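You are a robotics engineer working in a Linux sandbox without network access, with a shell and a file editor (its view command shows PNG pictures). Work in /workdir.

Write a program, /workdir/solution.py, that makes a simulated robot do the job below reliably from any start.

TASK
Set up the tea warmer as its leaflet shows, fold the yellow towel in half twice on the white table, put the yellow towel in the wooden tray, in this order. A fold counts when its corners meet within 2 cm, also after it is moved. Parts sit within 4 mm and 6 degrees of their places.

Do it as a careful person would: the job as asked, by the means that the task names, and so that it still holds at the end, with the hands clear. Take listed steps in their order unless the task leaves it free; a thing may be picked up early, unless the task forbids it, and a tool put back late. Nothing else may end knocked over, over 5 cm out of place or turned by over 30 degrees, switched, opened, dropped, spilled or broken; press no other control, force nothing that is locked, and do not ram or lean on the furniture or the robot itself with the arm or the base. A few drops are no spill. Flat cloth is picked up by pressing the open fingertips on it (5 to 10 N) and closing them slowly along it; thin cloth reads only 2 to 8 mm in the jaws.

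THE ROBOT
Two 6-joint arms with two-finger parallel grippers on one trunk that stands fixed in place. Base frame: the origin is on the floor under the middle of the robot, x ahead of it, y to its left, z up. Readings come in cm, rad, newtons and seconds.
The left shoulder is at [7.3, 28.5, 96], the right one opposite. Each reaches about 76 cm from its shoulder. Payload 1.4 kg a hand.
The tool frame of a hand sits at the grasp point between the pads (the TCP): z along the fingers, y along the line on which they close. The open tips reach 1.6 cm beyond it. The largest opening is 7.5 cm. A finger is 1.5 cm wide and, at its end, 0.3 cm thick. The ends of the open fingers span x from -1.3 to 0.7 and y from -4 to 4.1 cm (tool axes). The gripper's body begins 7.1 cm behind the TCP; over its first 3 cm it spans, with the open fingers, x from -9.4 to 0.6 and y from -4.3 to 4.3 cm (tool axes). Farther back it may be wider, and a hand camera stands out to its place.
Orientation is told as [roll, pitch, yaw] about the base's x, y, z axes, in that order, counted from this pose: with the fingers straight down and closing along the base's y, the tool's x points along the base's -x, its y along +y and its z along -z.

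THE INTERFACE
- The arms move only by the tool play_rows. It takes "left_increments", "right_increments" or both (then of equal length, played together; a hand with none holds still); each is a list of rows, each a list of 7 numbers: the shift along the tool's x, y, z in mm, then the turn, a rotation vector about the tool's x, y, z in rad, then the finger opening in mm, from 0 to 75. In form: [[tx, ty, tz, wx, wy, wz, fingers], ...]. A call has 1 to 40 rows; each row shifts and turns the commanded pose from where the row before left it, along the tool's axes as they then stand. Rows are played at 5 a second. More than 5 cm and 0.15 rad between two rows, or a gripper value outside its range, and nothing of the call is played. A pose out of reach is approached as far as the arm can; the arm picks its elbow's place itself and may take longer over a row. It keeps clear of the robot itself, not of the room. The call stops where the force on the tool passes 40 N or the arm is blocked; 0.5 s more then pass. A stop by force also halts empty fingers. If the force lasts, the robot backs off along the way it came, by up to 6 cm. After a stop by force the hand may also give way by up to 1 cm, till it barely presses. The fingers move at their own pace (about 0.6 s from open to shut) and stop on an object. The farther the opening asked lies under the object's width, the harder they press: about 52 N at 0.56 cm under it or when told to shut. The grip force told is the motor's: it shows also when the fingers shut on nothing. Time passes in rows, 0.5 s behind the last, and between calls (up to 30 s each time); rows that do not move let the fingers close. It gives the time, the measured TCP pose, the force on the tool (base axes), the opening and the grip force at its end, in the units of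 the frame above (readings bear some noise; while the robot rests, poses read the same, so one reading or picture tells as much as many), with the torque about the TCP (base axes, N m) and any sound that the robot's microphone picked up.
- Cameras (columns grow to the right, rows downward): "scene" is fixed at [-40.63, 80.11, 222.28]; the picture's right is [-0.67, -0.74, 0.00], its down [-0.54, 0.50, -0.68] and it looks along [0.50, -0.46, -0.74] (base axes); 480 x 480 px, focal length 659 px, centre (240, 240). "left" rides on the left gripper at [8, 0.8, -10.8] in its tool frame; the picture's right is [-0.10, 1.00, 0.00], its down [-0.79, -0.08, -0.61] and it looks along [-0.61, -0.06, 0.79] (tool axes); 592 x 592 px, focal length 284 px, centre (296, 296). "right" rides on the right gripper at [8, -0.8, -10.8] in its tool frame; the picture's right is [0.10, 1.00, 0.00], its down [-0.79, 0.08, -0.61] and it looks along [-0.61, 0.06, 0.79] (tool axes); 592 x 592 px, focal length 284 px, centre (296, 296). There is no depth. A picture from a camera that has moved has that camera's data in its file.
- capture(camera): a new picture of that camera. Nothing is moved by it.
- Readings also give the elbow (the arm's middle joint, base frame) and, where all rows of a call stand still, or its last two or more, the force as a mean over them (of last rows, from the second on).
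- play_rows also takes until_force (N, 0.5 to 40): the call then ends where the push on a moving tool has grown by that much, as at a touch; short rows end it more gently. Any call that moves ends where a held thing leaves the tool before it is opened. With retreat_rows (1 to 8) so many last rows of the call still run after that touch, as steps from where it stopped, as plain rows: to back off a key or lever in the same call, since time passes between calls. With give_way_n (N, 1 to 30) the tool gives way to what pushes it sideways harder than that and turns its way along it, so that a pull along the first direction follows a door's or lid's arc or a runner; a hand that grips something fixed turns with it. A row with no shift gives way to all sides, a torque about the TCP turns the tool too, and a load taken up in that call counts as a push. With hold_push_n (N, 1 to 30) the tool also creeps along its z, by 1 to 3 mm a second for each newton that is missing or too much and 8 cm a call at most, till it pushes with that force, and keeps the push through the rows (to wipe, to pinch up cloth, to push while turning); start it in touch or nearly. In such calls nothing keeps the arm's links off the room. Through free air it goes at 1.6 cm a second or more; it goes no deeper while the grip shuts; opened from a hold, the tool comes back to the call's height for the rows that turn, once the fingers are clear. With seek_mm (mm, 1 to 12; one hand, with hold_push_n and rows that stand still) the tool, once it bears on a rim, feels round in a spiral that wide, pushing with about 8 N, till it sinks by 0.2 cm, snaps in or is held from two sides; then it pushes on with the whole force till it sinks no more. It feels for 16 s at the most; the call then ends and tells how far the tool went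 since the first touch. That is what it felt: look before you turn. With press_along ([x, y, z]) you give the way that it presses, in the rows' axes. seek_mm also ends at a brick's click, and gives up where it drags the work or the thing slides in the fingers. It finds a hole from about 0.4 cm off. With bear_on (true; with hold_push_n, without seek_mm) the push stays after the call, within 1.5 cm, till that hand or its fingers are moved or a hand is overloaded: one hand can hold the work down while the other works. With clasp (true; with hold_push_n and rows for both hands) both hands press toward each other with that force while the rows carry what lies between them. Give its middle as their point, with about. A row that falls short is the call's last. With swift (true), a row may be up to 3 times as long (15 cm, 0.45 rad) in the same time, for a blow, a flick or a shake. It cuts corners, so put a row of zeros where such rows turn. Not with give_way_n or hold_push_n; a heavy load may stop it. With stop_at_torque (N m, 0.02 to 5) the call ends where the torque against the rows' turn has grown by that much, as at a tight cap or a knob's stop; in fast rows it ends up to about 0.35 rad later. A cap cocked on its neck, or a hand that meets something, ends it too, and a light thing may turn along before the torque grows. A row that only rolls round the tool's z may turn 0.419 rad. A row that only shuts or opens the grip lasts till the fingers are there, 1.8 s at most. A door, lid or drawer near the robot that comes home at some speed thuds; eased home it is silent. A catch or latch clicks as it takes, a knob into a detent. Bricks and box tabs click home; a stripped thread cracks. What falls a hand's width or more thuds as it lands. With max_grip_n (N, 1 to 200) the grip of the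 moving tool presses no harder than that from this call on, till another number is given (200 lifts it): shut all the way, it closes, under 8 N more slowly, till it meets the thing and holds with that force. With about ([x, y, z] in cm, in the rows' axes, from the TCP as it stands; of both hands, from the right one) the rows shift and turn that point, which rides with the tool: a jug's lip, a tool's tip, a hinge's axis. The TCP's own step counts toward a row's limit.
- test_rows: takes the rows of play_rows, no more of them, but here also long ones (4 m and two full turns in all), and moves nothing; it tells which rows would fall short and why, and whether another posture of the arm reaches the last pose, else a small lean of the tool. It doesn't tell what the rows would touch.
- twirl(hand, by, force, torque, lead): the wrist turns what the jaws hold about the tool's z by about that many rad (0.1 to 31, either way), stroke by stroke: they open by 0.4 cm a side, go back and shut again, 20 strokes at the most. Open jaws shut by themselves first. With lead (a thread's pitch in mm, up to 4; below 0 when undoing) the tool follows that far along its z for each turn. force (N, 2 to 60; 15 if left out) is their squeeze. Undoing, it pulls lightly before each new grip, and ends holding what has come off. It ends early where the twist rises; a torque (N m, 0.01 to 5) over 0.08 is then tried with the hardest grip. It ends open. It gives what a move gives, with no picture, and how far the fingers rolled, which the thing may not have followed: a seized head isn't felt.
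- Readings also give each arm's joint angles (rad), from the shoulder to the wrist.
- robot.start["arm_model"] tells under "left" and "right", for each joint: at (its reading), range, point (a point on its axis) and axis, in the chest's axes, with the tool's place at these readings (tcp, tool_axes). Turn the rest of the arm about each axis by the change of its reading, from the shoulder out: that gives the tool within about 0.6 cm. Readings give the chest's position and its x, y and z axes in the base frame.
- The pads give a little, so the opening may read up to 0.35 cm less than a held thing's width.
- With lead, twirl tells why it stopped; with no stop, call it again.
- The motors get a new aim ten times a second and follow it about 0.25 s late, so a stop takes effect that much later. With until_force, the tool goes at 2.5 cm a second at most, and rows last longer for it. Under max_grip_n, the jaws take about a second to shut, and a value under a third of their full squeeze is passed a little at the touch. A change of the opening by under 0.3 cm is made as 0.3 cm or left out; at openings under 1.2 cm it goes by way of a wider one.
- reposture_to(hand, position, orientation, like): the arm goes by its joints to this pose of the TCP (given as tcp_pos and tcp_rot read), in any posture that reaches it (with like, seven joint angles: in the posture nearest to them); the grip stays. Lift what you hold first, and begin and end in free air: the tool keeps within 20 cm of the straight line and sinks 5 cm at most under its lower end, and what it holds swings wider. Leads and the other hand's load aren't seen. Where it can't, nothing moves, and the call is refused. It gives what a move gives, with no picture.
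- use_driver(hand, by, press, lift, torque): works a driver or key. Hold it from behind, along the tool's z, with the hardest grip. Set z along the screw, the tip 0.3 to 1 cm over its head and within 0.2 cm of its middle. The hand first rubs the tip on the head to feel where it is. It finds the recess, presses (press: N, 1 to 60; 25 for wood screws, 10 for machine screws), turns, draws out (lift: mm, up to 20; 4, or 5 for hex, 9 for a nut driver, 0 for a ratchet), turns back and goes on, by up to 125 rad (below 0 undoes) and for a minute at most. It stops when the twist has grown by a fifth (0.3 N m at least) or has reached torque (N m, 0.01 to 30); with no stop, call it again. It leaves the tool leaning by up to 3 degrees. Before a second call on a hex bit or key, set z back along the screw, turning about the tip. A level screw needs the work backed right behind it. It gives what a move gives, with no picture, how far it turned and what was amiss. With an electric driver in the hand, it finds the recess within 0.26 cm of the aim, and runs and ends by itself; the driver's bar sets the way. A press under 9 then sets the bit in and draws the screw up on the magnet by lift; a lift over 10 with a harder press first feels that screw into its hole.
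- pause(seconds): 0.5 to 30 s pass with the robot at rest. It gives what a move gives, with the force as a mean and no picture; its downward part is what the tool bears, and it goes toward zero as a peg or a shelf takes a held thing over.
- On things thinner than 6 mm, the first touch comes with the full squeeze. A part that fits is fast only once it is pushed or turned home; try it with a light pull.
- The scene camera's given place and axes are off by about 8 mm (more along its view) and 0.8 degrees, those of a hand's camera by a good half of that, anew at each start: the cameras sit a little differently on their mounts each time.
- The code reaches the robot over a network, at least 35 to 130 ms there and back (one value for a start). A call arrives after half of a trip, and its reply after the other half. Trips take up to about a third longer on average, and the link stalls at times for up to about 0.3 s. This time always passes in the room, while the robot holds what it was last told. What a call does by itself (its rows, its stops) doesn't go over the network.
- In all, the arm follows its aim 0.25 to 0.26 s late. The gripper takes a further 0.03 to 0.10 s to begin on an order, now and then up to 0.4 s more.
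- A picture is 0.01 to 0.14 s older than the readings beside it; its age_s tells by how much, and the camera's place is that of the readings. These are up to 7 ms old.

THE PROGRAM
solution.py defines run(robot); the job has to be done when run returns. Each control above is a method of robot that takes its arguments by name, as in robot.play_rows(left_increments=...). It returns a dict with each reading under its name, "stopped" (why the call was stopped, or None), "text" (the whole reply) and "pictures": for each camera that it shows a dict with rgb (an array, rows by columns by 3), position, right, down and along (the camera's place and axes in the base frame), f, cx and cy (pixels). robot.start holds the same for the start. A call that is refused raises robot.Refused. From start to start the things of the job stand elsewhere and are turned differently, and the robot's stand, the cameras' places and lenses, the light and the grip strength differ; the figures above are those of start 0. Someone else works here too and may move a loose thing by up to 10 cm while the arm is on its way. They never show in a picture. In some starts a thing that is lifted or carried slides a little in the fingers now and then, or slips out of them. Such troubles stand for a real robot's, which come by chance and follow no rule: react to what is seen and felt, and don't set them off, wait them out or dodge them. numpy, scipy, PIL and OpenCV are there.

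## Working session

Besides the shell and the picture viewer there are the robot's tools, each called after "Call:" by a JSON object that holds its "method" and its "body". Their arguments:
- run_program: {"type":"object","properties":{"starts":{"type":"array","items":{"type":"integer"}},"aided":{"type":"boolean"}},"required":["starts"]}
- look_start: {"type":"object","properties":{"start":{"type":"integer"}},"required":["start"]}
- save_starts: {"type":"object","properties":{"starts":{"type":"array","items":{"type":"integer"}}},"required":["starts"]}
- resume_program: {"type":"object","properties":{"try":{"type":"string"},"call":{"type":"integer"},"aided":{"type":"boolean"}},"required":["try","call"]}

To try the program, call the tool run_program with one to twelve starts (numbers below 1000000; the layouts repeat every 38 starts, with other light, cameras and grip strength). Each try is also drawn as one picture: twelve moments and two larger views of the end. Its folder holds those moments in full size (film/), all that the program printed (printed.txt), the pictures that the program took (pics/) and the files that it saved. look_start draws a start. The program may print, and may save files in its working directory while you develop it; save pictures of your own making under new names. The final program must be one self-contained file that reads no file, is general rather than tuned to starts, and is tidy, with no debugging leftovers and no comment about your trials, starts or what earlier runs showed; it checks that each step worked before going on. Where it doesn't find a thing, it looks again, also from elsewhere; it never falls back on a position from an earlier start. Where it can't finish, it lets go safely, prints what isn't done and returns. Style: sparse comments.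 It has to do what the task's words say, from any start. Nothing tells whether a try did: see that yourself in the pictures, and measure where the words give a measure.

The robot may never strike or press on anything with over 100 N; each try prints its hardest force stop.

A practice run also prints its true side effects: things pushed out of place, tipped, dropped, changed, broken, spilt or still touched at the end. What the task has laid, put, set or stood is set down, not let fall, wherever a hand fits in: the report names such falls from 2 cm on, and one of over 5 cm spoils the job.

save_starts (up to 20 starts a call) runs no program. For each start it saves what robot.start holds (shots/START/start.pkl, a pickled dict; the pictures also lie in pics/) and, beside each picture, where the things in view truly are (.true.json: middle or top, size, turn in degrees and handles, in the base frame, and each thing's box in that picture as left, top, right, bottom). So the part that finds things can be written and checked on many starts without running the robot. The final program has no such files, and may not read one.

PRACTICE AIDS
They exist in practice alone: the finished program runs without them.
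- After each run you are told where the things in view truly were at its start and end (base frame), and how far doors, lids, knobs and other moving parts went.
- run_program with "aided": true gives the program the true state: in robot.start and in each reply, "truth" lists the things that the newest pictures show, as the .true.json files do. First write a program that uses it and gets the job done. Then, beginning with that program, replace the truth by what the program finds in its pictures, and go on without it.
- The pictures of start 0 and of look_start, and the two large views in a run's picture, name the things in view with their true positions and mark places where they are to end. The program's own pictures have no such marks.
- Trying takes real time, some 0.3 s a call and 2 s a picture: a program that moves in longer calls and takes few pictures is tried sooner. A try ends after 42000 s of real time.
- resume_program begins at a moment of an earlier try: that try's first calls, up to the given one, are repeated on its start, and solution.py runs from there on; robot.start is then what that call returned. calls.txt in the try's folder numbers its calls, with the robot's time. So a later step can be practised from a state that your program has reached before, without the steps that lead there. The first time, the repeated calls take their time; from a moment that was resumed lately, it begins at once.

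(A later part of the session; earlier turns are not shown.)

View /workdir/view/m.png

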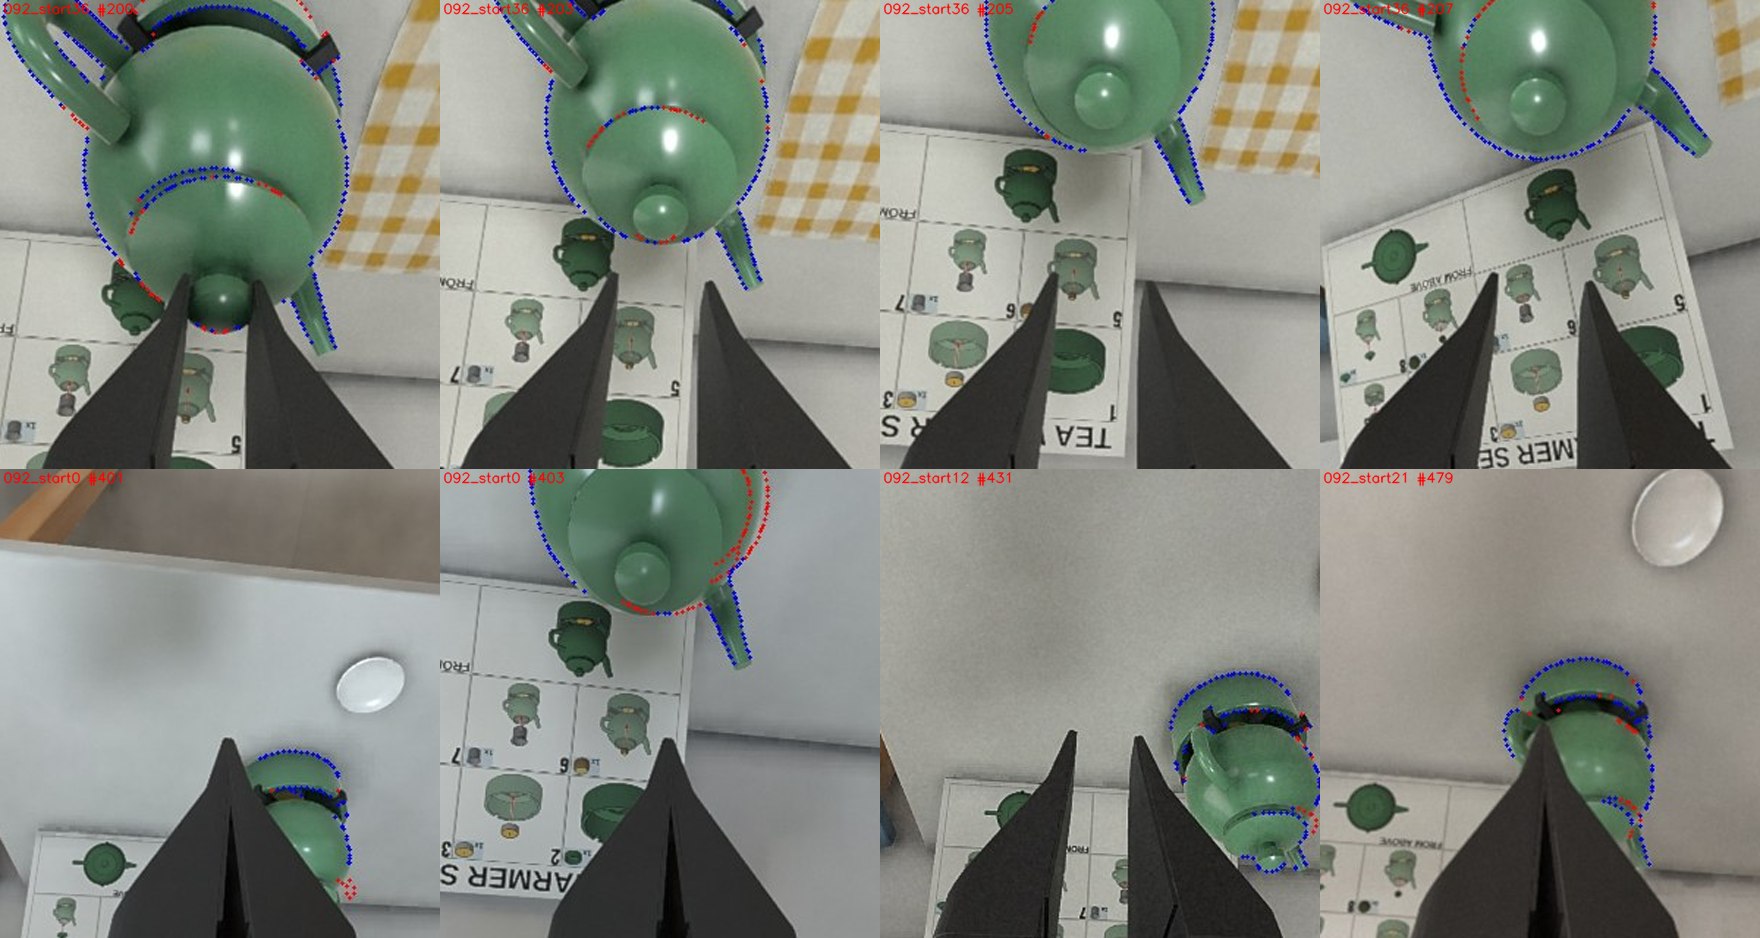

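```bash
cd /workdir && sed -n '/== step ginger/,/SLIPPED/p' runs/092_start25/dev.txt | grep -vE "capture|travel" | cut -c1-175 | tail -22; for s in 10 11 12 26 6; do echo "-- $s"; sed -n '/== step teapot/,/== step ginger/p' runs/092_start$s/dev.txt | grep -E "down|PLACED|TRUTH|unseen" | sed 's/TRUTH.*teapo/TRUTH /; s/  */ /g' | cut -c1-90; done
```

```text
     met ginge:1.00/39  
  #107 t120 r n2 [ 44.44 -53.57  77.49] [  2. -20. -12.] F [1.2, 0.7, 1.6] w 3.54 0.1    0.6s
     met ginge:1.00/42  
  #109 t122 r n1 [ 44.23 -53.41  76.47] [  2. -19. -12.] F [-2.3, 1.6, 0.9] w 3.54 0.1    0.6s
     met ginge:1.00/40  
   at grip [ 0.08 -0.05  0.05]
  #111 t124 r n3 [ 44.22 -53.47  76.33] [  2. -19. -12.] F [-0.9, 0.3, -0.3] w 2.06 12.7 {'max_grip_n': 10}   1.6s
   gripped 2.06
     met ginge:1.00/21  
  #113 t126 r n4 [ 43.99 -53.33  77.77] [  2. -19. -12.] F [0.9, 0.0, -0.9] w 2.06 12.4    1.2s
     met ginge:1.00/22  
  #115 t131 r n23 [ 48.78 -19.81  92.97] [  2. -19.  -2.] F [-0.8, -0.5, -0.2] w 1.94 5.9    4.2s
     met warme:0.80/88 grate:0.64/11 teapo:0.90/272 ginge:0.96/23 infus:1.00/135  
  #117 t132 r n2 [ 48.75 -19.49  91.84] [  2. -19.  -2.] F [0.6, -0.2, 1.3] w 1.94 6.0    0.9s
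     met warme:0.78/106 grate:0.60/15 teapo:0.89/272 ginge:0.92/24 infus:1.00/143  
   hover [ 0.13 -0.01  9.51  0.    1.83]
  #119 t134 r n2 [ 48.65 -19.64  90.93] [  2. -18.  -2.] F [1.6, 1.1, 1.0] w 1.94 5.7    0.9s
     met warme:0.83/104 grate:0.67/15 teapo:0.84/271 ginge:0.92/24 infus:0.97/150  
   hover [-0.04 -0.05  8.61  0.    2.8 ]
  #121 t138 r n6 [ 48.77 -19.46  89.27] [  2. -19.  -2.] F [0.9, 0.5, 0.5] w 1.94 6.3 {'until_force': 7}   2.9s
  #122 t139 r n7 [ 48.69 -19.42  88.28] [  2. -19.  -2.] F [2.4, 0.0, -0.6] w 0.0 23.1 {'until_force': 7} stopped in row 4 (right hand): the held thing left the tool; the comm
   SLIPPED ginger
-- 10
 down [ 0.13 -0.09 0.06 0.32 0.2 ] drop 0.0 None
 PLACED teapot [ 0.27 -0.16 -0.01 1.11 0.63]
 down [ 0.17 -0.2 0.08 -0.08 0.44] drop 0.0 None
 down [ 0.2 -0.06 0.08 0.23 0.27] drop 0.0 None
 PLACED teapot [ 0.34 -0.04 -0.01 1.01 0.18]
 down [ 0.07 0.01 0.04 -0.14 0.41] drop 0.0 None
 PLACED teapot [ 0.17 -0.04 -0.03 1.14 0.27]
TRUTH :0.1,-0.1,-0.0 y1
-- 11
 down [ 0.24 -0.08 0.08 -0.03 0.56] drop 0.0 None
 down [ 0.22 0.01 0.16 -0.03 0.55] drop 0.0 None
 down [ 0.1 -0.05 0.07 -0.23 0.43] drop 0.0 None
 PLACED teapot [0.35 0.12 0.01 0.6 0.09]
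 down [ 0.26 -0.25 0.03 -0.31 0.55] drop 0.0 None
 down [ 0.04 -0.02 0.06 -0.12 0.18] drop 0.0 None
 PLACED teapot [ 0.19 -0.02 0. 0.91 0.19]
TRUTH :0.1,0.0,-0.0 y1
-- 12
 down [ 0.26 -0.2 0.1 -0.34 0.35] drop 0.0 None
 down [0.18 0.04 0.12 0.21 0.33] drop 0.0 None
 PLACED teapot [ 0.37 0.09 -0.01 0.95 0.17]
 down [0.15 0.09 0.14 0.57 0.09] drop 0.0 None
 PLACED teapot [ 0.34 0.13 -0.04 1.76 0.11]
 down [0.18 0.13 0.07 0.21 0.36] drop 0.0 None
 down [ 0.01 0.05 0.05 -0.08 0.09] drop 0.0 None
 PLACED teapot [ 0.17 0.06 -0.03 1.35 0.14]
TRUTH :0.1,0.0,-0.0 y1
-- 26
 down [ 0.07 -0.05 0.1 -0.23 0.36] drop 0.0 None
 PLACED teapot [ 0.29 -0.14 0.05 -0.85 0.14]
 down [ 0.25 0.12 0.12 -0.16 0.52] drop 0.0 None
 down [ 0.25 -0.19 0.14 -0.02 0.34] drop 0.0 None
 down [ 0.16 -0.02 0.24 -0.01 0.68] drop 0.0 None
 down [ 0.53 -0.03 0.23 -0.01 1.06] drop 0.0 None
 PLACED teapot [ 0.58 -0.2 0.04 0.57 0.16]
 down [0.23 0.16 0.12 0.07 0.61] drop 0.0 None
 down [ 0.28 0.02 0.14 -0.29 0.66] drop 0.0 None
 down [0.3 0.08 0.2 0.13 0.82] drop 0.0 None
 down [ 0.51 -0.02 0.21 -0.25 0.86] drop 0.0 None
 PLACED teapot [ 0.46 -0.05 0.03 -0.27 0.27]
 down [ 0.37 -0.03 0.09 0.27 0.67] drop 0.0 None
 down [ 0.19 -0.08 0.18 -0.31 0.48] drop 0.0 None
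 PLACED teapot [ 0.24 -0.18 0.03 -0.27 0.06]
 down [ 0.1 -0. 0.14 0.19 0.24] drop 0.0 None
 PLACED teapot [ 0.11 -0.08 0.01 -0. 0.07]
TRUTH :0.2,-0.1,-0.0 y0
-- 6
 down [0.17 0.16 0.12 0.05 0.52] drop 0.0 None
 down [ 0.06 -0. 0.11 -0.03 0.43] drop 0.0 None
 PLACED teapot [ 0.29 -0.03 0. 1.23 0.37]
 down [ 0.11 -0.03 0.08 0.22 0.17] drop 0.0 None
 PLACED teapot [ 0.22 -0.04 -0. 0.88 0.56]
TRUTH :0.2,0.0,-0.0 y0
```

```bash
cd /workdir && for s in 0 10 11 12 13 21 26 32 36 4 6; do echo "$s $(sed -n '/== step ginger/,/== step infuser/p' runs/092_start$s/dev.txt | grep -E "plan|gripped|down" | sed 's/  */ /g' | tr '\n' ' ' | cut -c1-150) | $(sed -n '/== step ginger/,/== step infuser/p' runs/092_start$s/dev.txt | grep -B3 -E "^   down" | grep -oE " w [0-9.]+ [0-9.]+" | tail -1) $(grep TRUTH runs/092_start$s/dev.txt | sed -n 4p | sed 's/.*ginge//')"; done; for s in 0 10 11 12 13 21 25 26 32 36 4 6; do echo "$s $(sed -n '/== step teapot/,/PLACED/p' runs/092_start$s/dev.txt | grep -E "plan|hover|down|PLACED" | grep -B1 -E "down|PLACED" | grep -v "^--" | sed 's/  */ /g; s/\[ /[/' | awk '{print $1,$2,$3,$4}' | sed 's/teapot//' | tr '\n' ' ' | cut -c1-200)"; done
```

```text
0  plan ginger 9.45 [-20. 0. 20.]   gripped 2.03  down [0.14 0.05 5.42 0. 3.03] drop 5.2 None  |  w 2.03 12.0 :-0.1,-0.1,0.0
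10  plan ginger 9.73 [-10. 0. 20.]   gripped 2.04  down [0.05 0.02 5.26 0. 2.54] drop 5.1 None  |  w 2.04 12.4 :0.1,0.1,0.0
11  plan ginger 9.07 [60. 10. 15.]   gripped 1.97  down [-0.04 -0.04 5.81 0. 0.57] drop 5.7 None  |  w 1.97 13.6 :0.4,0.0,0.0
12  plan ginger 8.49 [-80. 0. 15.]   gripped 2.01  down [-0.03 -0.07 5.12 0. 0.62] drop 5.2 None  |  w 2.01 13.4 :2.9,-1.7,0.0 t180
13  plan ginger 9.73 [10. 10. 20.]   gripped 2.04  down [ 0.2 -0. 4.94 0. 3.26] drop 4.7 None  |  w 2.04 7.0 :-3.1,0.1,0.0 t180
21  plan ginger 8.97 [30. 0. 15.]   gripped 2.04  down [ 0.07 -0.03 5.05 0. 0.49] drop 5.0 None  |  w 2.04 13.3 :1.4,-1.3,0.0
26  plan ginger 9.15 [40. 0. 20.]   gripped 2.11  down [-0.12 0.13 5.26 0. 3.58] drop 5.6 None  |  w 2.11 11.8 :-0.1,0.1,0.0
32  plan ginger 9.49 [10. 0. 25.]   gripped 2.08  down [-0.17 0.14 5.63 0. 2.29] drop 5.3 None  |  w 2.08 12.2 :-0.2,0.2,0.0
36  plan ginger 9.73 [ 0. 0. 20.]   gripped 2.07  down [0.06 0.03 5.22 0. 2.79] drop 5.2 None  |  w 2.07 14.3 :-0.6,-1.5,0.0
4  plan ginger 9.78 [10. 10. 20.]   gripped 2.02  down [ 0.14 -0.05 4.92 0. 1.33] drop 4.9 None  |  w 2.02 12.6 :0.2,-0.1,0.0
6  plan ginger 9.69 [ 0. 0. 15.]   gripped 1.99  down [-0.02 0.01 4.92 0. 1.27] drop 4.9 None  |  w 1.99 11.7 :0.0,0.0,0.0
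0 hover [-0.17 0.04 0.28 down [0.08 -0.07 0.2 PLACED  [0.1 -0.16 
10 hover [-0.02 -0.04 0.55 down [0.13 -0.09 0.06 PLACED  [0.27 -0.16 
11 hover [0.06 -0.06 0.42 down [0.24 -0.08 0.08 hover [-0.08 -0.03 0.24 down [0.22 0.01 0.16 hover [0.03 -0.12 0.34 down [0.1 -0.05 0.07 PLACED  [0.35 0.12 
12 hover [-0.1 0.05 0.26 down [0.26 -0.2 0.1 hover [-0.01 -0.05 0.29 down [0.18 0.04 0.12 PLACED  [0.37 0.09 
13 hover [-0. -0.05 0.42 down [0.19 0.12 0.12 hover [-0.07 0.01 0.25 down [0.11 0.14 0.13 PLACED  [0.12 0.02 
21 hover [-0.03 0.08 0.27 down [-0.01 0.03 0.16 PLACED  [0.12 -0.04 
25 hover [-0.09 0.01 0.3 down [0.09 0.06 0.17 PLACED  [0.26 0. 
26 hover [0.04 -0.07 0.32 down [0.07 -0.05 0.1 PLACED  [0.29 -0.14 
32 hover [-0.03 0.05 0.36 down [0.05 0.04 0.18 PLACED  [0.13 -0.03 
36 hover [-0.04 -0.01 0.22 down [-0.01 -0.01 0.07 PLACED  [0.15 -0.05 
4 hover [0.08 -0.09 0.25 down [-0.13 -0.07 0.13 PLACED  [0.06 -0.15 
6 hover [-0.05 0.12 0.26 down [0.17 0.16 0.12 hover [-0.04 0.02 0.31 down [0.06 -0. 0.11 PLACED  [0.29 -0.03 
```

```bash
cd /workdir && wc -l src/*.py && cat src/a_core.py src/b_shapes.py
```

```text
   231 src/a_core.py
   180 src/b_shapes.py
   425 src/c_vision.py
   163 src/d_motion.py
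   331 src/e_tea.py
   104 src/f_cloth.py
   599 src/g_towel.py
    22 src/h_run.py
  2055 total
"""Sets up the tea warmer, folds the towel twice and lays it in the tray. Lengths are in cm."""
from collections import namedtuple
from itertools import product

import cv2
import numpy as np
from scipy import ndimage
from scipy.interpolate import CubicSpline
from scipy.spatial import ConvexHull, cKDTree
from scipy.spatial.transform import Rotation as Rot

TABLE = 74.0  # the world frame is tied to the table top; the hand cameras find how far off the arms read it
UP = np.array([0.0, 0.0, 1.0])
DOWNWARD = np.diag([-1.0, 1.0, -1.0])
norm = np.linalg.norm


class Failed(Exception):
    pass


class Slipped(Exception):
    pass


class Moved(Exception):
    pass


# ---------------------------------------------------------------- poses

def pose(p, R=np.eye(3)):
    T = np.eye(4)
    T[:3, :3], T[:3, 3] = R, p
    return T


def turn(v):
    return Rot.from_rotvec(v).as_matrix()


def turn_of(R):
    return Rot.from_matrix(R).as_rotvec()


def apply(T, X):
    return np.asarray(X, float) @ T[:3, :3].T + T[:3, 3]


def inv(T):
    return pose(-T[:3, :3].T @ T[:3, 3], T[:3, :3].T)


def nudged(T, e):
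    """T shifted by e[:3] and turned about its own origin by e[3:], in base axes."""
    return pose(T[:3, 3] + e[:3], turn(e[3:]) @ T[:3, :3])


def shifted(T, d):
    return pose(T[:3, 3] + d, T[:3, :3])


def gap(A, B):
    """The nudge that takes A to B."""
    return np.r_[B[:3, 3] - A[:3, 3], turn_of(B[:3, :3] @ A[:3, :3].T)]


def raised(T, dz):
    return shifted(T, UP * dz)


def between(A, B, step=2.5):
    g = gap(A, B)
    n = int(max(norm(g[:3]) / step, norm(g[3:]) / 0.2)) + 1
    return [nudged(A, g * (i + 1) / n) for i in range(n)]


def aim(p, yaw=0.0, lean=0.0, roll=0.0):
    """Tool pose in degrees; lean tips the fingers away from the hand's camera."""
    return pose(p, Rot.from_euler('xyz', [roll, -lean, yaw], degrees=True).as_matrix() @ DOWNWARD)


def yaw_of(T):
    return np.degrees(np.arctan2(T[1, 0], T[0, 0]))


def hand_yaw(T):
    return np.degrees(np.arctan2(-T[0, 1], T[1, 1]))


def tilt_of(T):
    return np.degrees(np.arccos(min(1.0, T[2, 2])))


def wrap(angle, period=360.0):
    return (angle + period / 2) % period - period / 2


def heading(yaw):
    return np.array([np.cos(np.radians(yaw)), np.sin(np.radians(yaw)), 0.0])


def unit(v):
    return v / np.maximum(norm(v, axis=-1, keepdims=True), 1e-9)


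# ---------------------------------------------------------------- arms

class Arm:
    """Kinematics of one arm, and a linear model of how far the tool lies from its reading."""

    MASSES = (1.0, 0.8, 0.4, 0.75)
    # Spread of: joint offsets, joint sag per N m, base tilt, tool offset, base shift, and what is left over at a posture.
    SPREAD = np.r_[np.radians([0.5, 1.2, 1.2, 4.5, 2.5, 3.5, 0.01, 0.1, 0.2, 0.6, 0.8, 0.1, 0.3, 0.4]),
                   [0.15] * 3, np.radians([0.7, 0.5, 0.3]), 0.25, 0.25, 0.35, [0.1] * 3, np.radians([0.25] * 3)]

    def __init__(self, start, side):
        model = start['arm_model'][side]
        self.side = side
        self.sign = 1.0 if side == 'left' else -1.0
        self.joints = [j for j, (low, high) in enumerate(model['range']) if high > low]
        chest = pose(start['chest position'], np.array(start['chest axes']).T)
        self.at = np.array(model['at'])[self.joints]
        self.low, self.high = np.array(model['range'])[self.joints].T
        self.axes = unit(np.array(model['axis'])[self.joints]) @ chest[:3, :3].T
        self.points = apply(chest, np.array(model['point'])[self.joints])
        self.tool = chest @ pose(model['tcp'], turn(turn_of(np.array(model['tool_axes']).T)))
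        self.opening, self.held, self.thing = 7.5, None, None
        self.load, self.load_at = 0.0, np.zeros(3)
        self.errors = np.zeros(len(self.SPREAD))
        self.mount = self.white = None
        self.zero = np.zeros((6, len(self.SPREAD)))  # the arm reads its place best with the hand hanging ahead of the shoulder
        self.zero[:3, :14] = self.sensitivity(self.inverse([aim((38, 30 * self.sign, 88))])[0][0])[:3, :14]
        self.read(start)

    def read(self, reply):
        side = self.side
        self.q = np.array(reply[side + '_joint angles'])[self.joints]
        self.reading = pose(reply[side + '_tcp_pos'], Rot.from_euler('xyz', reply[side + '_tcp_rot']).as_matrix() @ DOWNWARD)
        self.force = np.array(reply[side + '_force'])
        self.width = reply[side + '_width']
        self.error_terms = self.sensitivity(self.q)

    @property
    def pose(self):
        return nudged(self.reading, self.error_terms @ self.errors)

    def persistence(self, q):
        """The share of the leftover error at the present posture that also holds at q."""
        return np.exp(-norm(q - self.q) / 0.5 - 0.02)

    def commands(self, poses):
        """The readings at which the tool truly has these poses."""
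        postures = self.inverse([nudged(T, -self.error_terms @ self.errors) for T in poses])[0]
        return [nudged(T, -self.sensitivity(q) @ np.r_[self.errors[:-6], self.errors[-6:] * self.persistence(q)])
                for T, q in zip(poses, postures)]

    def room(self, poses):
        return self.inverse([nudged(T, -self.error_terms @ self.errors) for T in poses])[1]

    def body_room(self, poses):
        """How far the camera and the hand's corners stay from the robot's own platform and shoulders."""
        marks = [(8, 0.8 * self.sign, -10.8), (0.6, 5, -8), (0.6, -5, -8)]
        X = abs(np.array([apply(nudged(T, -self.error_terms @ self.errors), marks) for T in poses]))
        platform = norm(np.maximum(X - [14.8, 44, 82.8], 0), axis=2)
        shoulder = norm(X[..., :2] - [6, 30], axis=2) - 4.4
        return (np.minimum(platform, shoulder) - [4.3, 2.7, 2.7]).min(1)

    def bearing(self, p):
        x, y = p[:2] - self.points[0, :2]
        return np.degrees(np.arctan2(y, x))

    def within_reach(self, poses, pivot=np.zeros(3)):
        """The poses, leant outward or inward as far as the arm needs."""
        poses = list(poses)
        for _ in range(10):
            leans = np.where(self.body_room(poses) < 0.3, -0.06, 0.08 * (self.room(poses) < 0.04))
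            if not leans.any():
                break
            axes = [heading(self.bearing(T[:3, 3]) * (lean > 0) - 90) * lean for T, lean in zip(poses, leans)]
            poses = [nudged(T @ pose(pivot), np.r_[0, 0, 0, axis]) @ pose(-pivot) for T, axis in zip(poses, axes)]
        return poses

    def forward(self, q):
        n = len(q)
        R, t = np.tile(np.eye(3), (n, 1, 1)), np.zeros((n, 3))
        axes, points = np.zeros((n, 6, 3)), np.zeros((n, 6, 3))
        for j, (a, p) in enumerate(zip(self.axes, self.points)):
            axes[:, j], points[:, j] = R @ a, R @ p + t
            R = R @ turn(np.outer(q[:, j] - self.at[j], a))
            t = points[:, j] - R @ p
        tcp = R @ self.tool[:3, 3] + t
        jacobian = np.concatenate([np.cross(axes, tcp[:, None] - points), axes], 2).transpose(0, 2, 1)
        return tcp, R @ self.tool[:3, :3], jacobian, axes, points

    def inverse(self, poses):
        """Joint angles for the poses, and the room (rad) left to the limits; negative when out of reach."""
        T = np.array(poses)
        offset = T[:, :2, 3] - self.points[0, :2]
        q = np.tile([0.0, 0.5, 1.4, 0.9, 1.57, 0.0], (len(T), 1))
        q[:, 0] = np.arctan2(offset[:, 1], offset[:, 0]) * self.axes[0, 2]
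        weight = np.repeat([0.1, 1.0], 3)
        for _ in range(22):
            tcp, R, J = self.forward(q)[:3]
            e = np.c_[T[:, :3, 3] - tcp, turn_of(T[:, :3, :3] @ R.transpose(0, 2, 1))] * weight
            J = J * weight[:, None]
            Jt = J.transpose(0, 2, 1)
            step = np.linalg.solve(Jt @ J + 0.003 * np.eye(6), Jt @ e[..., None])[..., 0]
            step /= np.maximum(1.0, abs(step).max(1, keepdims=True) / 0.4)
            q = np.clip(q + step, self.low - [0, 0, -0.1, 0.5, 0, 1.2], self.high + [0, 0, 0, 0.5, 0, 1.2])
        room = np.minimum(q - self.low - [0, 0, 0.2, 0, 0.3, 0], self.high - q - [0, 0, 0, 0, 0.3, 0]).min(1)
        return q, np.where(norm(e, axis=1) < 0.01, room, -1.0)

    def sensitivity(self, q):
        """Nudge of the true tool pose per unit of each error term."""
        tcp, R, J, axes, points = (v[0] for v in self.forward(q[None]))
        weights = zip(self.MASSES + (self.load,), (*points[2:5], points[5] + 4 * R[:, 2], tcp + R @ self.load_at), (2, 3, 4, 6, 6))
        torque = sum(m * 0.098 * (axes * np.cross(UP, x - points)).sum(1) * (np.arange(6) < k) for m, x, k in weights)
        tilts = np.c_[np.cross(np.eye(3)[:2], tcp - points[0]), np.eye(3)[:2]].T
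        return np.c_[J, J * torque, tilts, np.kron(np.eye(2), R), np.eye(6)[:, :3], np.eye(6)] - self.zero


def rows_between(start, stops, openings, counts):
    rows = []
    for stop, opening, n in zip(stops, openings, counts):
        R, step = start[:3, :3], gap(start, stop) / n
        for _ in range(n):
            rows.append([*map(float, R.T @ step[:3] * 10), *map(float, R.T @ step[3:]), float(opening * 10)])
            R = turn(step[3:]) @ R
        start = stop
    return rows


# ---------------------------------------------------------------- shapes

GRAIN = 0.12
GREEN, YELLOW, DARK = np.array([[-1.6, 1.6, 0.0], [0.5, 0.5, -1.0], [-0.33, -0.34, -0.33]])
EITHER = -DARK  # a step in brightness, whichever way


def around(n):
    a = np.linspace(0, 2 * np.pi, n)
    return np.c_[np.cos(a), np.sin(a), 0 * a]


def traced(outline):
    """Points and outward normals along a counter-clockwise polyline."""
    points, normals = [], []
    for a, b in zip(np.array(outline[:-1], float), np.array(outline[1:], float)):
        n = int(norm(b - a) / GRAIN) + 2
        points.append(np.linspace(a, b, n))
        normals.append(np.tile(unit((b - a)[::-1] * [1, -1]), (n, 1)))
    return np.vstack(points), np.vstack(normals)


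def lathe(profile):
    """A surface is a grid of points with a grid of normals."""
    points, normals = traced(profile)
    u = around(int(6.3 * points[:, 0].max() / GRAIN))
    return [v[:, :1, None] * u + v[:, 1:, None] * UP for v in (points, normals)]


def tube(path):
    """A round tube through points (x, z, radius)."""
    path = np.array(path, float)
    length = np.r_[0, np.cumsum(norm(np.diff(path[:, :2], axis=0), axis=1))]
    x, z, r = CubicSpline(length, path)(np.arange(0, length[-1], GRAIN)).T
    across = unit(np.c_[-np.gradient(z), 0 * x, np.gradient(x)])
    u = around(48)
    normals = across[:, None] * u[:, :1] + u[:, 1:2] * [0, 1, 0]
    return np.c_[x, 0 * x, z][:, None] + normals * r[:, None, None], normals


def bar(yaw, start, end, half, height):
    points, normals = traced([(half, 0), (half, height), (-half, height), (-half, 0), (half, 0), (half, 0.01)])
    along = np.arange(start, end, GRAIN)[:, None, None] * heading(yaw)
    points, normals = (v[:, :1] * heading(yaw + 90) + v[:, 1:] * UP for v in (points, normals))
    return points + along, normals + 0 * along


def tray_wall(yaw, distance, half):
    points, normals = traced([(-0.6, 0), (0, 0), (0, 2.5), (-0.6, 2.5), (-0.6, 0.5)])
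    along = np.arange(-half, half, GRAIN)[:, None, None] * heading(yaw + 90) + distance * heading(yaw)
    points, normals = (v[:, :1] * heading(yaw) + v[:, 1:] * UP for v in (points, normals))
    return points + along, normals + 0 * along


def ring(r, z, channel):
    """A mark is rows of point, tangent, outward direction and the colour channel that is higher inside."""
    u = around(int(6.3 * r / GRAIN))
    return np.c_[u * r + z * UP, np.cross(UP, u), u, np.tile(channel, (len(u), 1))]


def stroke(a, b, outward, channel):
    points = np.linspace(a, b, int(norm(b - a) / GRAIN) + 2)
    return np.c_[points, np.tile(np.r_[unit(b - a), outward, channel], (len(points), 1))]


class Thing:
    """A rigid part. Its pose is that of its bottom centre, in the world or in the hand that holds it."""

    def __init__(self, name, colour, outlined, plain=(), marks=(), symmetry=0, cut=None):
        self.name, self.colour, self.outlined, self.symmetry = name, colour, outlined, symmetry
        self.cut = cut or (lambda X, margin: np.zeros(len(X), bool))
        self.marks = np.vstack([np.zeros((0, 12)), *marks])
        cloud = np.vstack([points.reshape(-1, 3) for points, _ in (*outlined, *plain)])
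        self.cloud = thinned(cloud[~self.cut(cloud, 0.0)], 0.1)
        self.radius, self.height = norm(self.cloud[:, :2], axis=1).max(), self.cloud[:, 2].max()
        self.tree = cKDTree(thinned(self.cloud, 0.2))
        self.pose, self.holder = None, None

    @property
    def place(self):
        return self.pose if self.holder is None else self.holder.pose @ self.pose

    def edges(self, eye, surfaces=None):
        """Rows of point, normal across the line of sight, and colour channel (zero on an outline)."""
        rows = []
        for points, normals in self.outlined[:surfaces]:
            facing = np.einsum('ijk,ijk->ij', normals, eye - points)
            for a, b in ((np.s_[:-1], np.s_[1:]), (np.s_[:, :-1], np.s_[:, 1:])):
                flips = facing[a] * facing[b] < 0
                w = (facing[a][flips] / (facing[a][flips] - facing[b][flips]))[:, None]
                p, n = (v[a][flips] * (1 - w) + v[b][flips] * w for v in (points, normals))
                rows.append(np.c_[p, unit(n), 0 * p][~self.cut(p, 0.3)])
        p, tangent, outward, channel = np.split(self.marks, 4, axis=1)
        n = unit(np.cross(tangent, eye - p))
        rows.append(np.c_[p, n * np.sign((n * outward).sum(1))[:, None], channel])
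        return np.vstack(rows)


def thinned(cloud, size):
    return cloud[np.unique(np.round(cloud / size).astype(np.int64) @ [1, 1 << 12, 1 << 24], return_index=True)[1]]


def all_things():
    def notches(X, margin):
        glossy_side = (abs(X[:, 2] - 2.5) < 2.1) & (margin > 0)
        return glossy_side | (abs(X[:, :2]).min(1) < 0.52 + margin) & (X[:, 2] > 4.2) & (norm(X[:, :2], axis=1) > 5)

    def underside(X, margin):
        return (X[:, 2] < 2.0) & (margin > 0)

    def joints(X, margin):
        return (abs(X[:, :2]).min(1) < 0.4 + margin) & (abs(norm(X[:, :2], axis=1) - 2.4) < margin)

    def tray_corners(X, margin):
        return (abs(X[:, :2]) > np.array([13.5, 10.5]) - 6 * margin).all(1)

    quarters = [(heading(yaw), heading(yaw + 90)) for yaw in (0, 90, 180, 270)]
    rim = ring(5.59, 5.0, DARK)
    notch_sides = [stroke(u * 5.68 + v * s * 0.52 + 5 * UP, u * 6.04 + v * s * 0.52 + 5 * UP, v * s, EITHER)
                   for u, v in quarters for s in (1, -1)]
    ball = [(1.6 * np.sin(a), 1.6 * (1 - np.cos(a))) for a in np.linspace(0, np.pi, 17)]
    things = [
        Thing('warmer', 'green', [lathe([(0, 0), (5.9, 0), (6.19, 0.25), (6.2, 4.8), (6.13, 5), (5.59, 5)])],
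              [lathe([(5.59, 5), (5.59, 0.6), (2.36, 0.6), (2.36, 1), (2.11, 1), (2.11, 0.6), (0, 0.6)])],
              [rim[~notches(rim[:, :3], 0.3)], *notch_sides], 90, notches),
        Thing('grate', 'black', [lathe([(1.6, 0), (2.32, 0), (2.32, 1.15), (1.6, 1.15), (1.6, 0), (1.61, 0)]),
                                 *(bar(yaw, 2.3, 6.6, 0.385, 1.15) for yaw in (0, 90, 180, 270))], (), (), 90, joints),
        Thing('teapot', 'green',
              [lathe([(0, 0), (3.66, 0), (5.0, 1), (5.62, 2), (5.76, 3), (5.75, 4), (5.64, 5), (5.32, 6), (4.67, 7),
                      (3.56, 8), (3.15, 8.2), (3.28, 8.3), (3.28, 8.8), (2.94, 8.8)]),
               tube([(4.9, 6.9, 0.55), (7.6, 7.1, 0.55), (8.7, 6.4, 0.55), (9.0, 5, 0.55), (8.7, 3.7, 0.55),
                     (7.9, 3.1, 0.55), (5.8, 2.4, 0.55)]),
               tube([(-5.5, 3.5, 1.02), (-7.3, 5.1, 0.8), (-8.1, 7, 0.6), (-8.95, 8.3, 0.47)])],
              [lathe([(2.94, 8.8), (2.94, 8)]), lathe([(3.5, 0.5), (0, 0.5)])], [ring(2.94, 8.8, DARK)], 360, underside),
        Thing('lid', 'green',
              [lathe([(2.2, 0.8), (3.29, 0.8), (3.29, 1.0), (2.0, 1.85), (0.65, 2.4)]),
               lathe([(0.65, 2.4), (0.65, 2.65), (1.12, 2.95), (1.12, 3.35), (0.6, 3.8), (0, 3.8)])],
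              [lathe([(0, 0), (2.2, 0), (2.2, 0.8)])]),
        Thing('tealight', 'yellow', [], [lathe([(0, 0), (1.9, 0), (1.9, 1.6), (0, 1.6)])], [ring(1.82, 1.56, YELLOW)]),
        Thing('ball', 'olive', [lathe(ball)]),
        Thing('ginger', 'yellow', [lathe([(0, 0), (0.9, 0), (1.07, 0.5), (1.06, 1.1), (0.88, 1.6), (0, 1.6)])]),
        Thing('infuser', 'grey', [],
              [lathe([(0, 0), (2.63, 0), (2.63, 5.8), (3.2, 5.8), (3.2, 6), (2.53, 6), (2.53, 0.15), (0, 0.15)])],
              [ring(2.53, 6, DARK), ring(3.19, 6, EITHER)]),
        Thing('tray', 'brown', [tray_wall(yaw, *sizes) for yaw, sizes in zip((0, 90, 180, 270), [(13.5, 10.5), (10.5, 13.5)] * 2)],
              [(block((-13, -10, 0.5), (13, 10, 0.5), 0.15), None)], (), 180, tray_corners),
        Thing('dish', 'white', [], [lathe([(0, 0), (1.8, 0), (3.0, 1.1), (1.5, 0.4), (0, 0.4)])]),
    ]
    return {thing.name: thing for thing in things}


# One finger, in the tool frame: x, distance outward from the gripping face, z.
FINGER_OUTLINE = np.array([[0.74, 2.38, -5.2], [0.69, 0.76, -1.2], [0.68, 0.28, 1.55], [0.59, 0.01, 1.52],
                           [-0.7, -0.02, 1.26], [-4.86, 0.22, -3.5]])


def finger_cloud(step):
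    rows = []
    for z in np.arange(1.55, -7.2, -step):
        far = np.interp(z, [-7.2, -3.5, 1.26, 1.55], [-8.0, -4.86, -0.7, 0.55])
        thick = np.interp(z, [-7.2, -5.2, -1.2, 1.55], [2.8, 2.38, 0.76, 0.28])
        for x in np.linspace(0.7, far, int((0.7 - far) / step) + 2):
            rows += [(x, t, z) for t in np.linspace(0, thick, int(thick / step) + 2)]
    return np.array(rows)


def block(low, high, step=0.8):
    axes = [np.linspace(a, b, int((b - a) / step) + 2) for a, b in zip(low, high)]
    grid = np.stack(np.meshgrid(*axes), -1).reshape(-1, 3)
    return grid[(np.isclose(grid, low) | np.isclose(grid, high)).any(1)]


FINGER, COARSE_FINGER = finger_cloud(0.15), finger_cloud(0.5)
HAND_BODY = np.vstack([block((-9.4, -4.6, -10.5), (0.6, 4.6, -7.1), 1.2), block((0.6, -2.6, -14.5), (10.6, 2.6, -9.0), 1.2)])


def both_fingers(finger, opening):
    return np.vstack([(finger + [0, opening / 2, 0]) * [1, s, 1] for s in (1, -1)])
```

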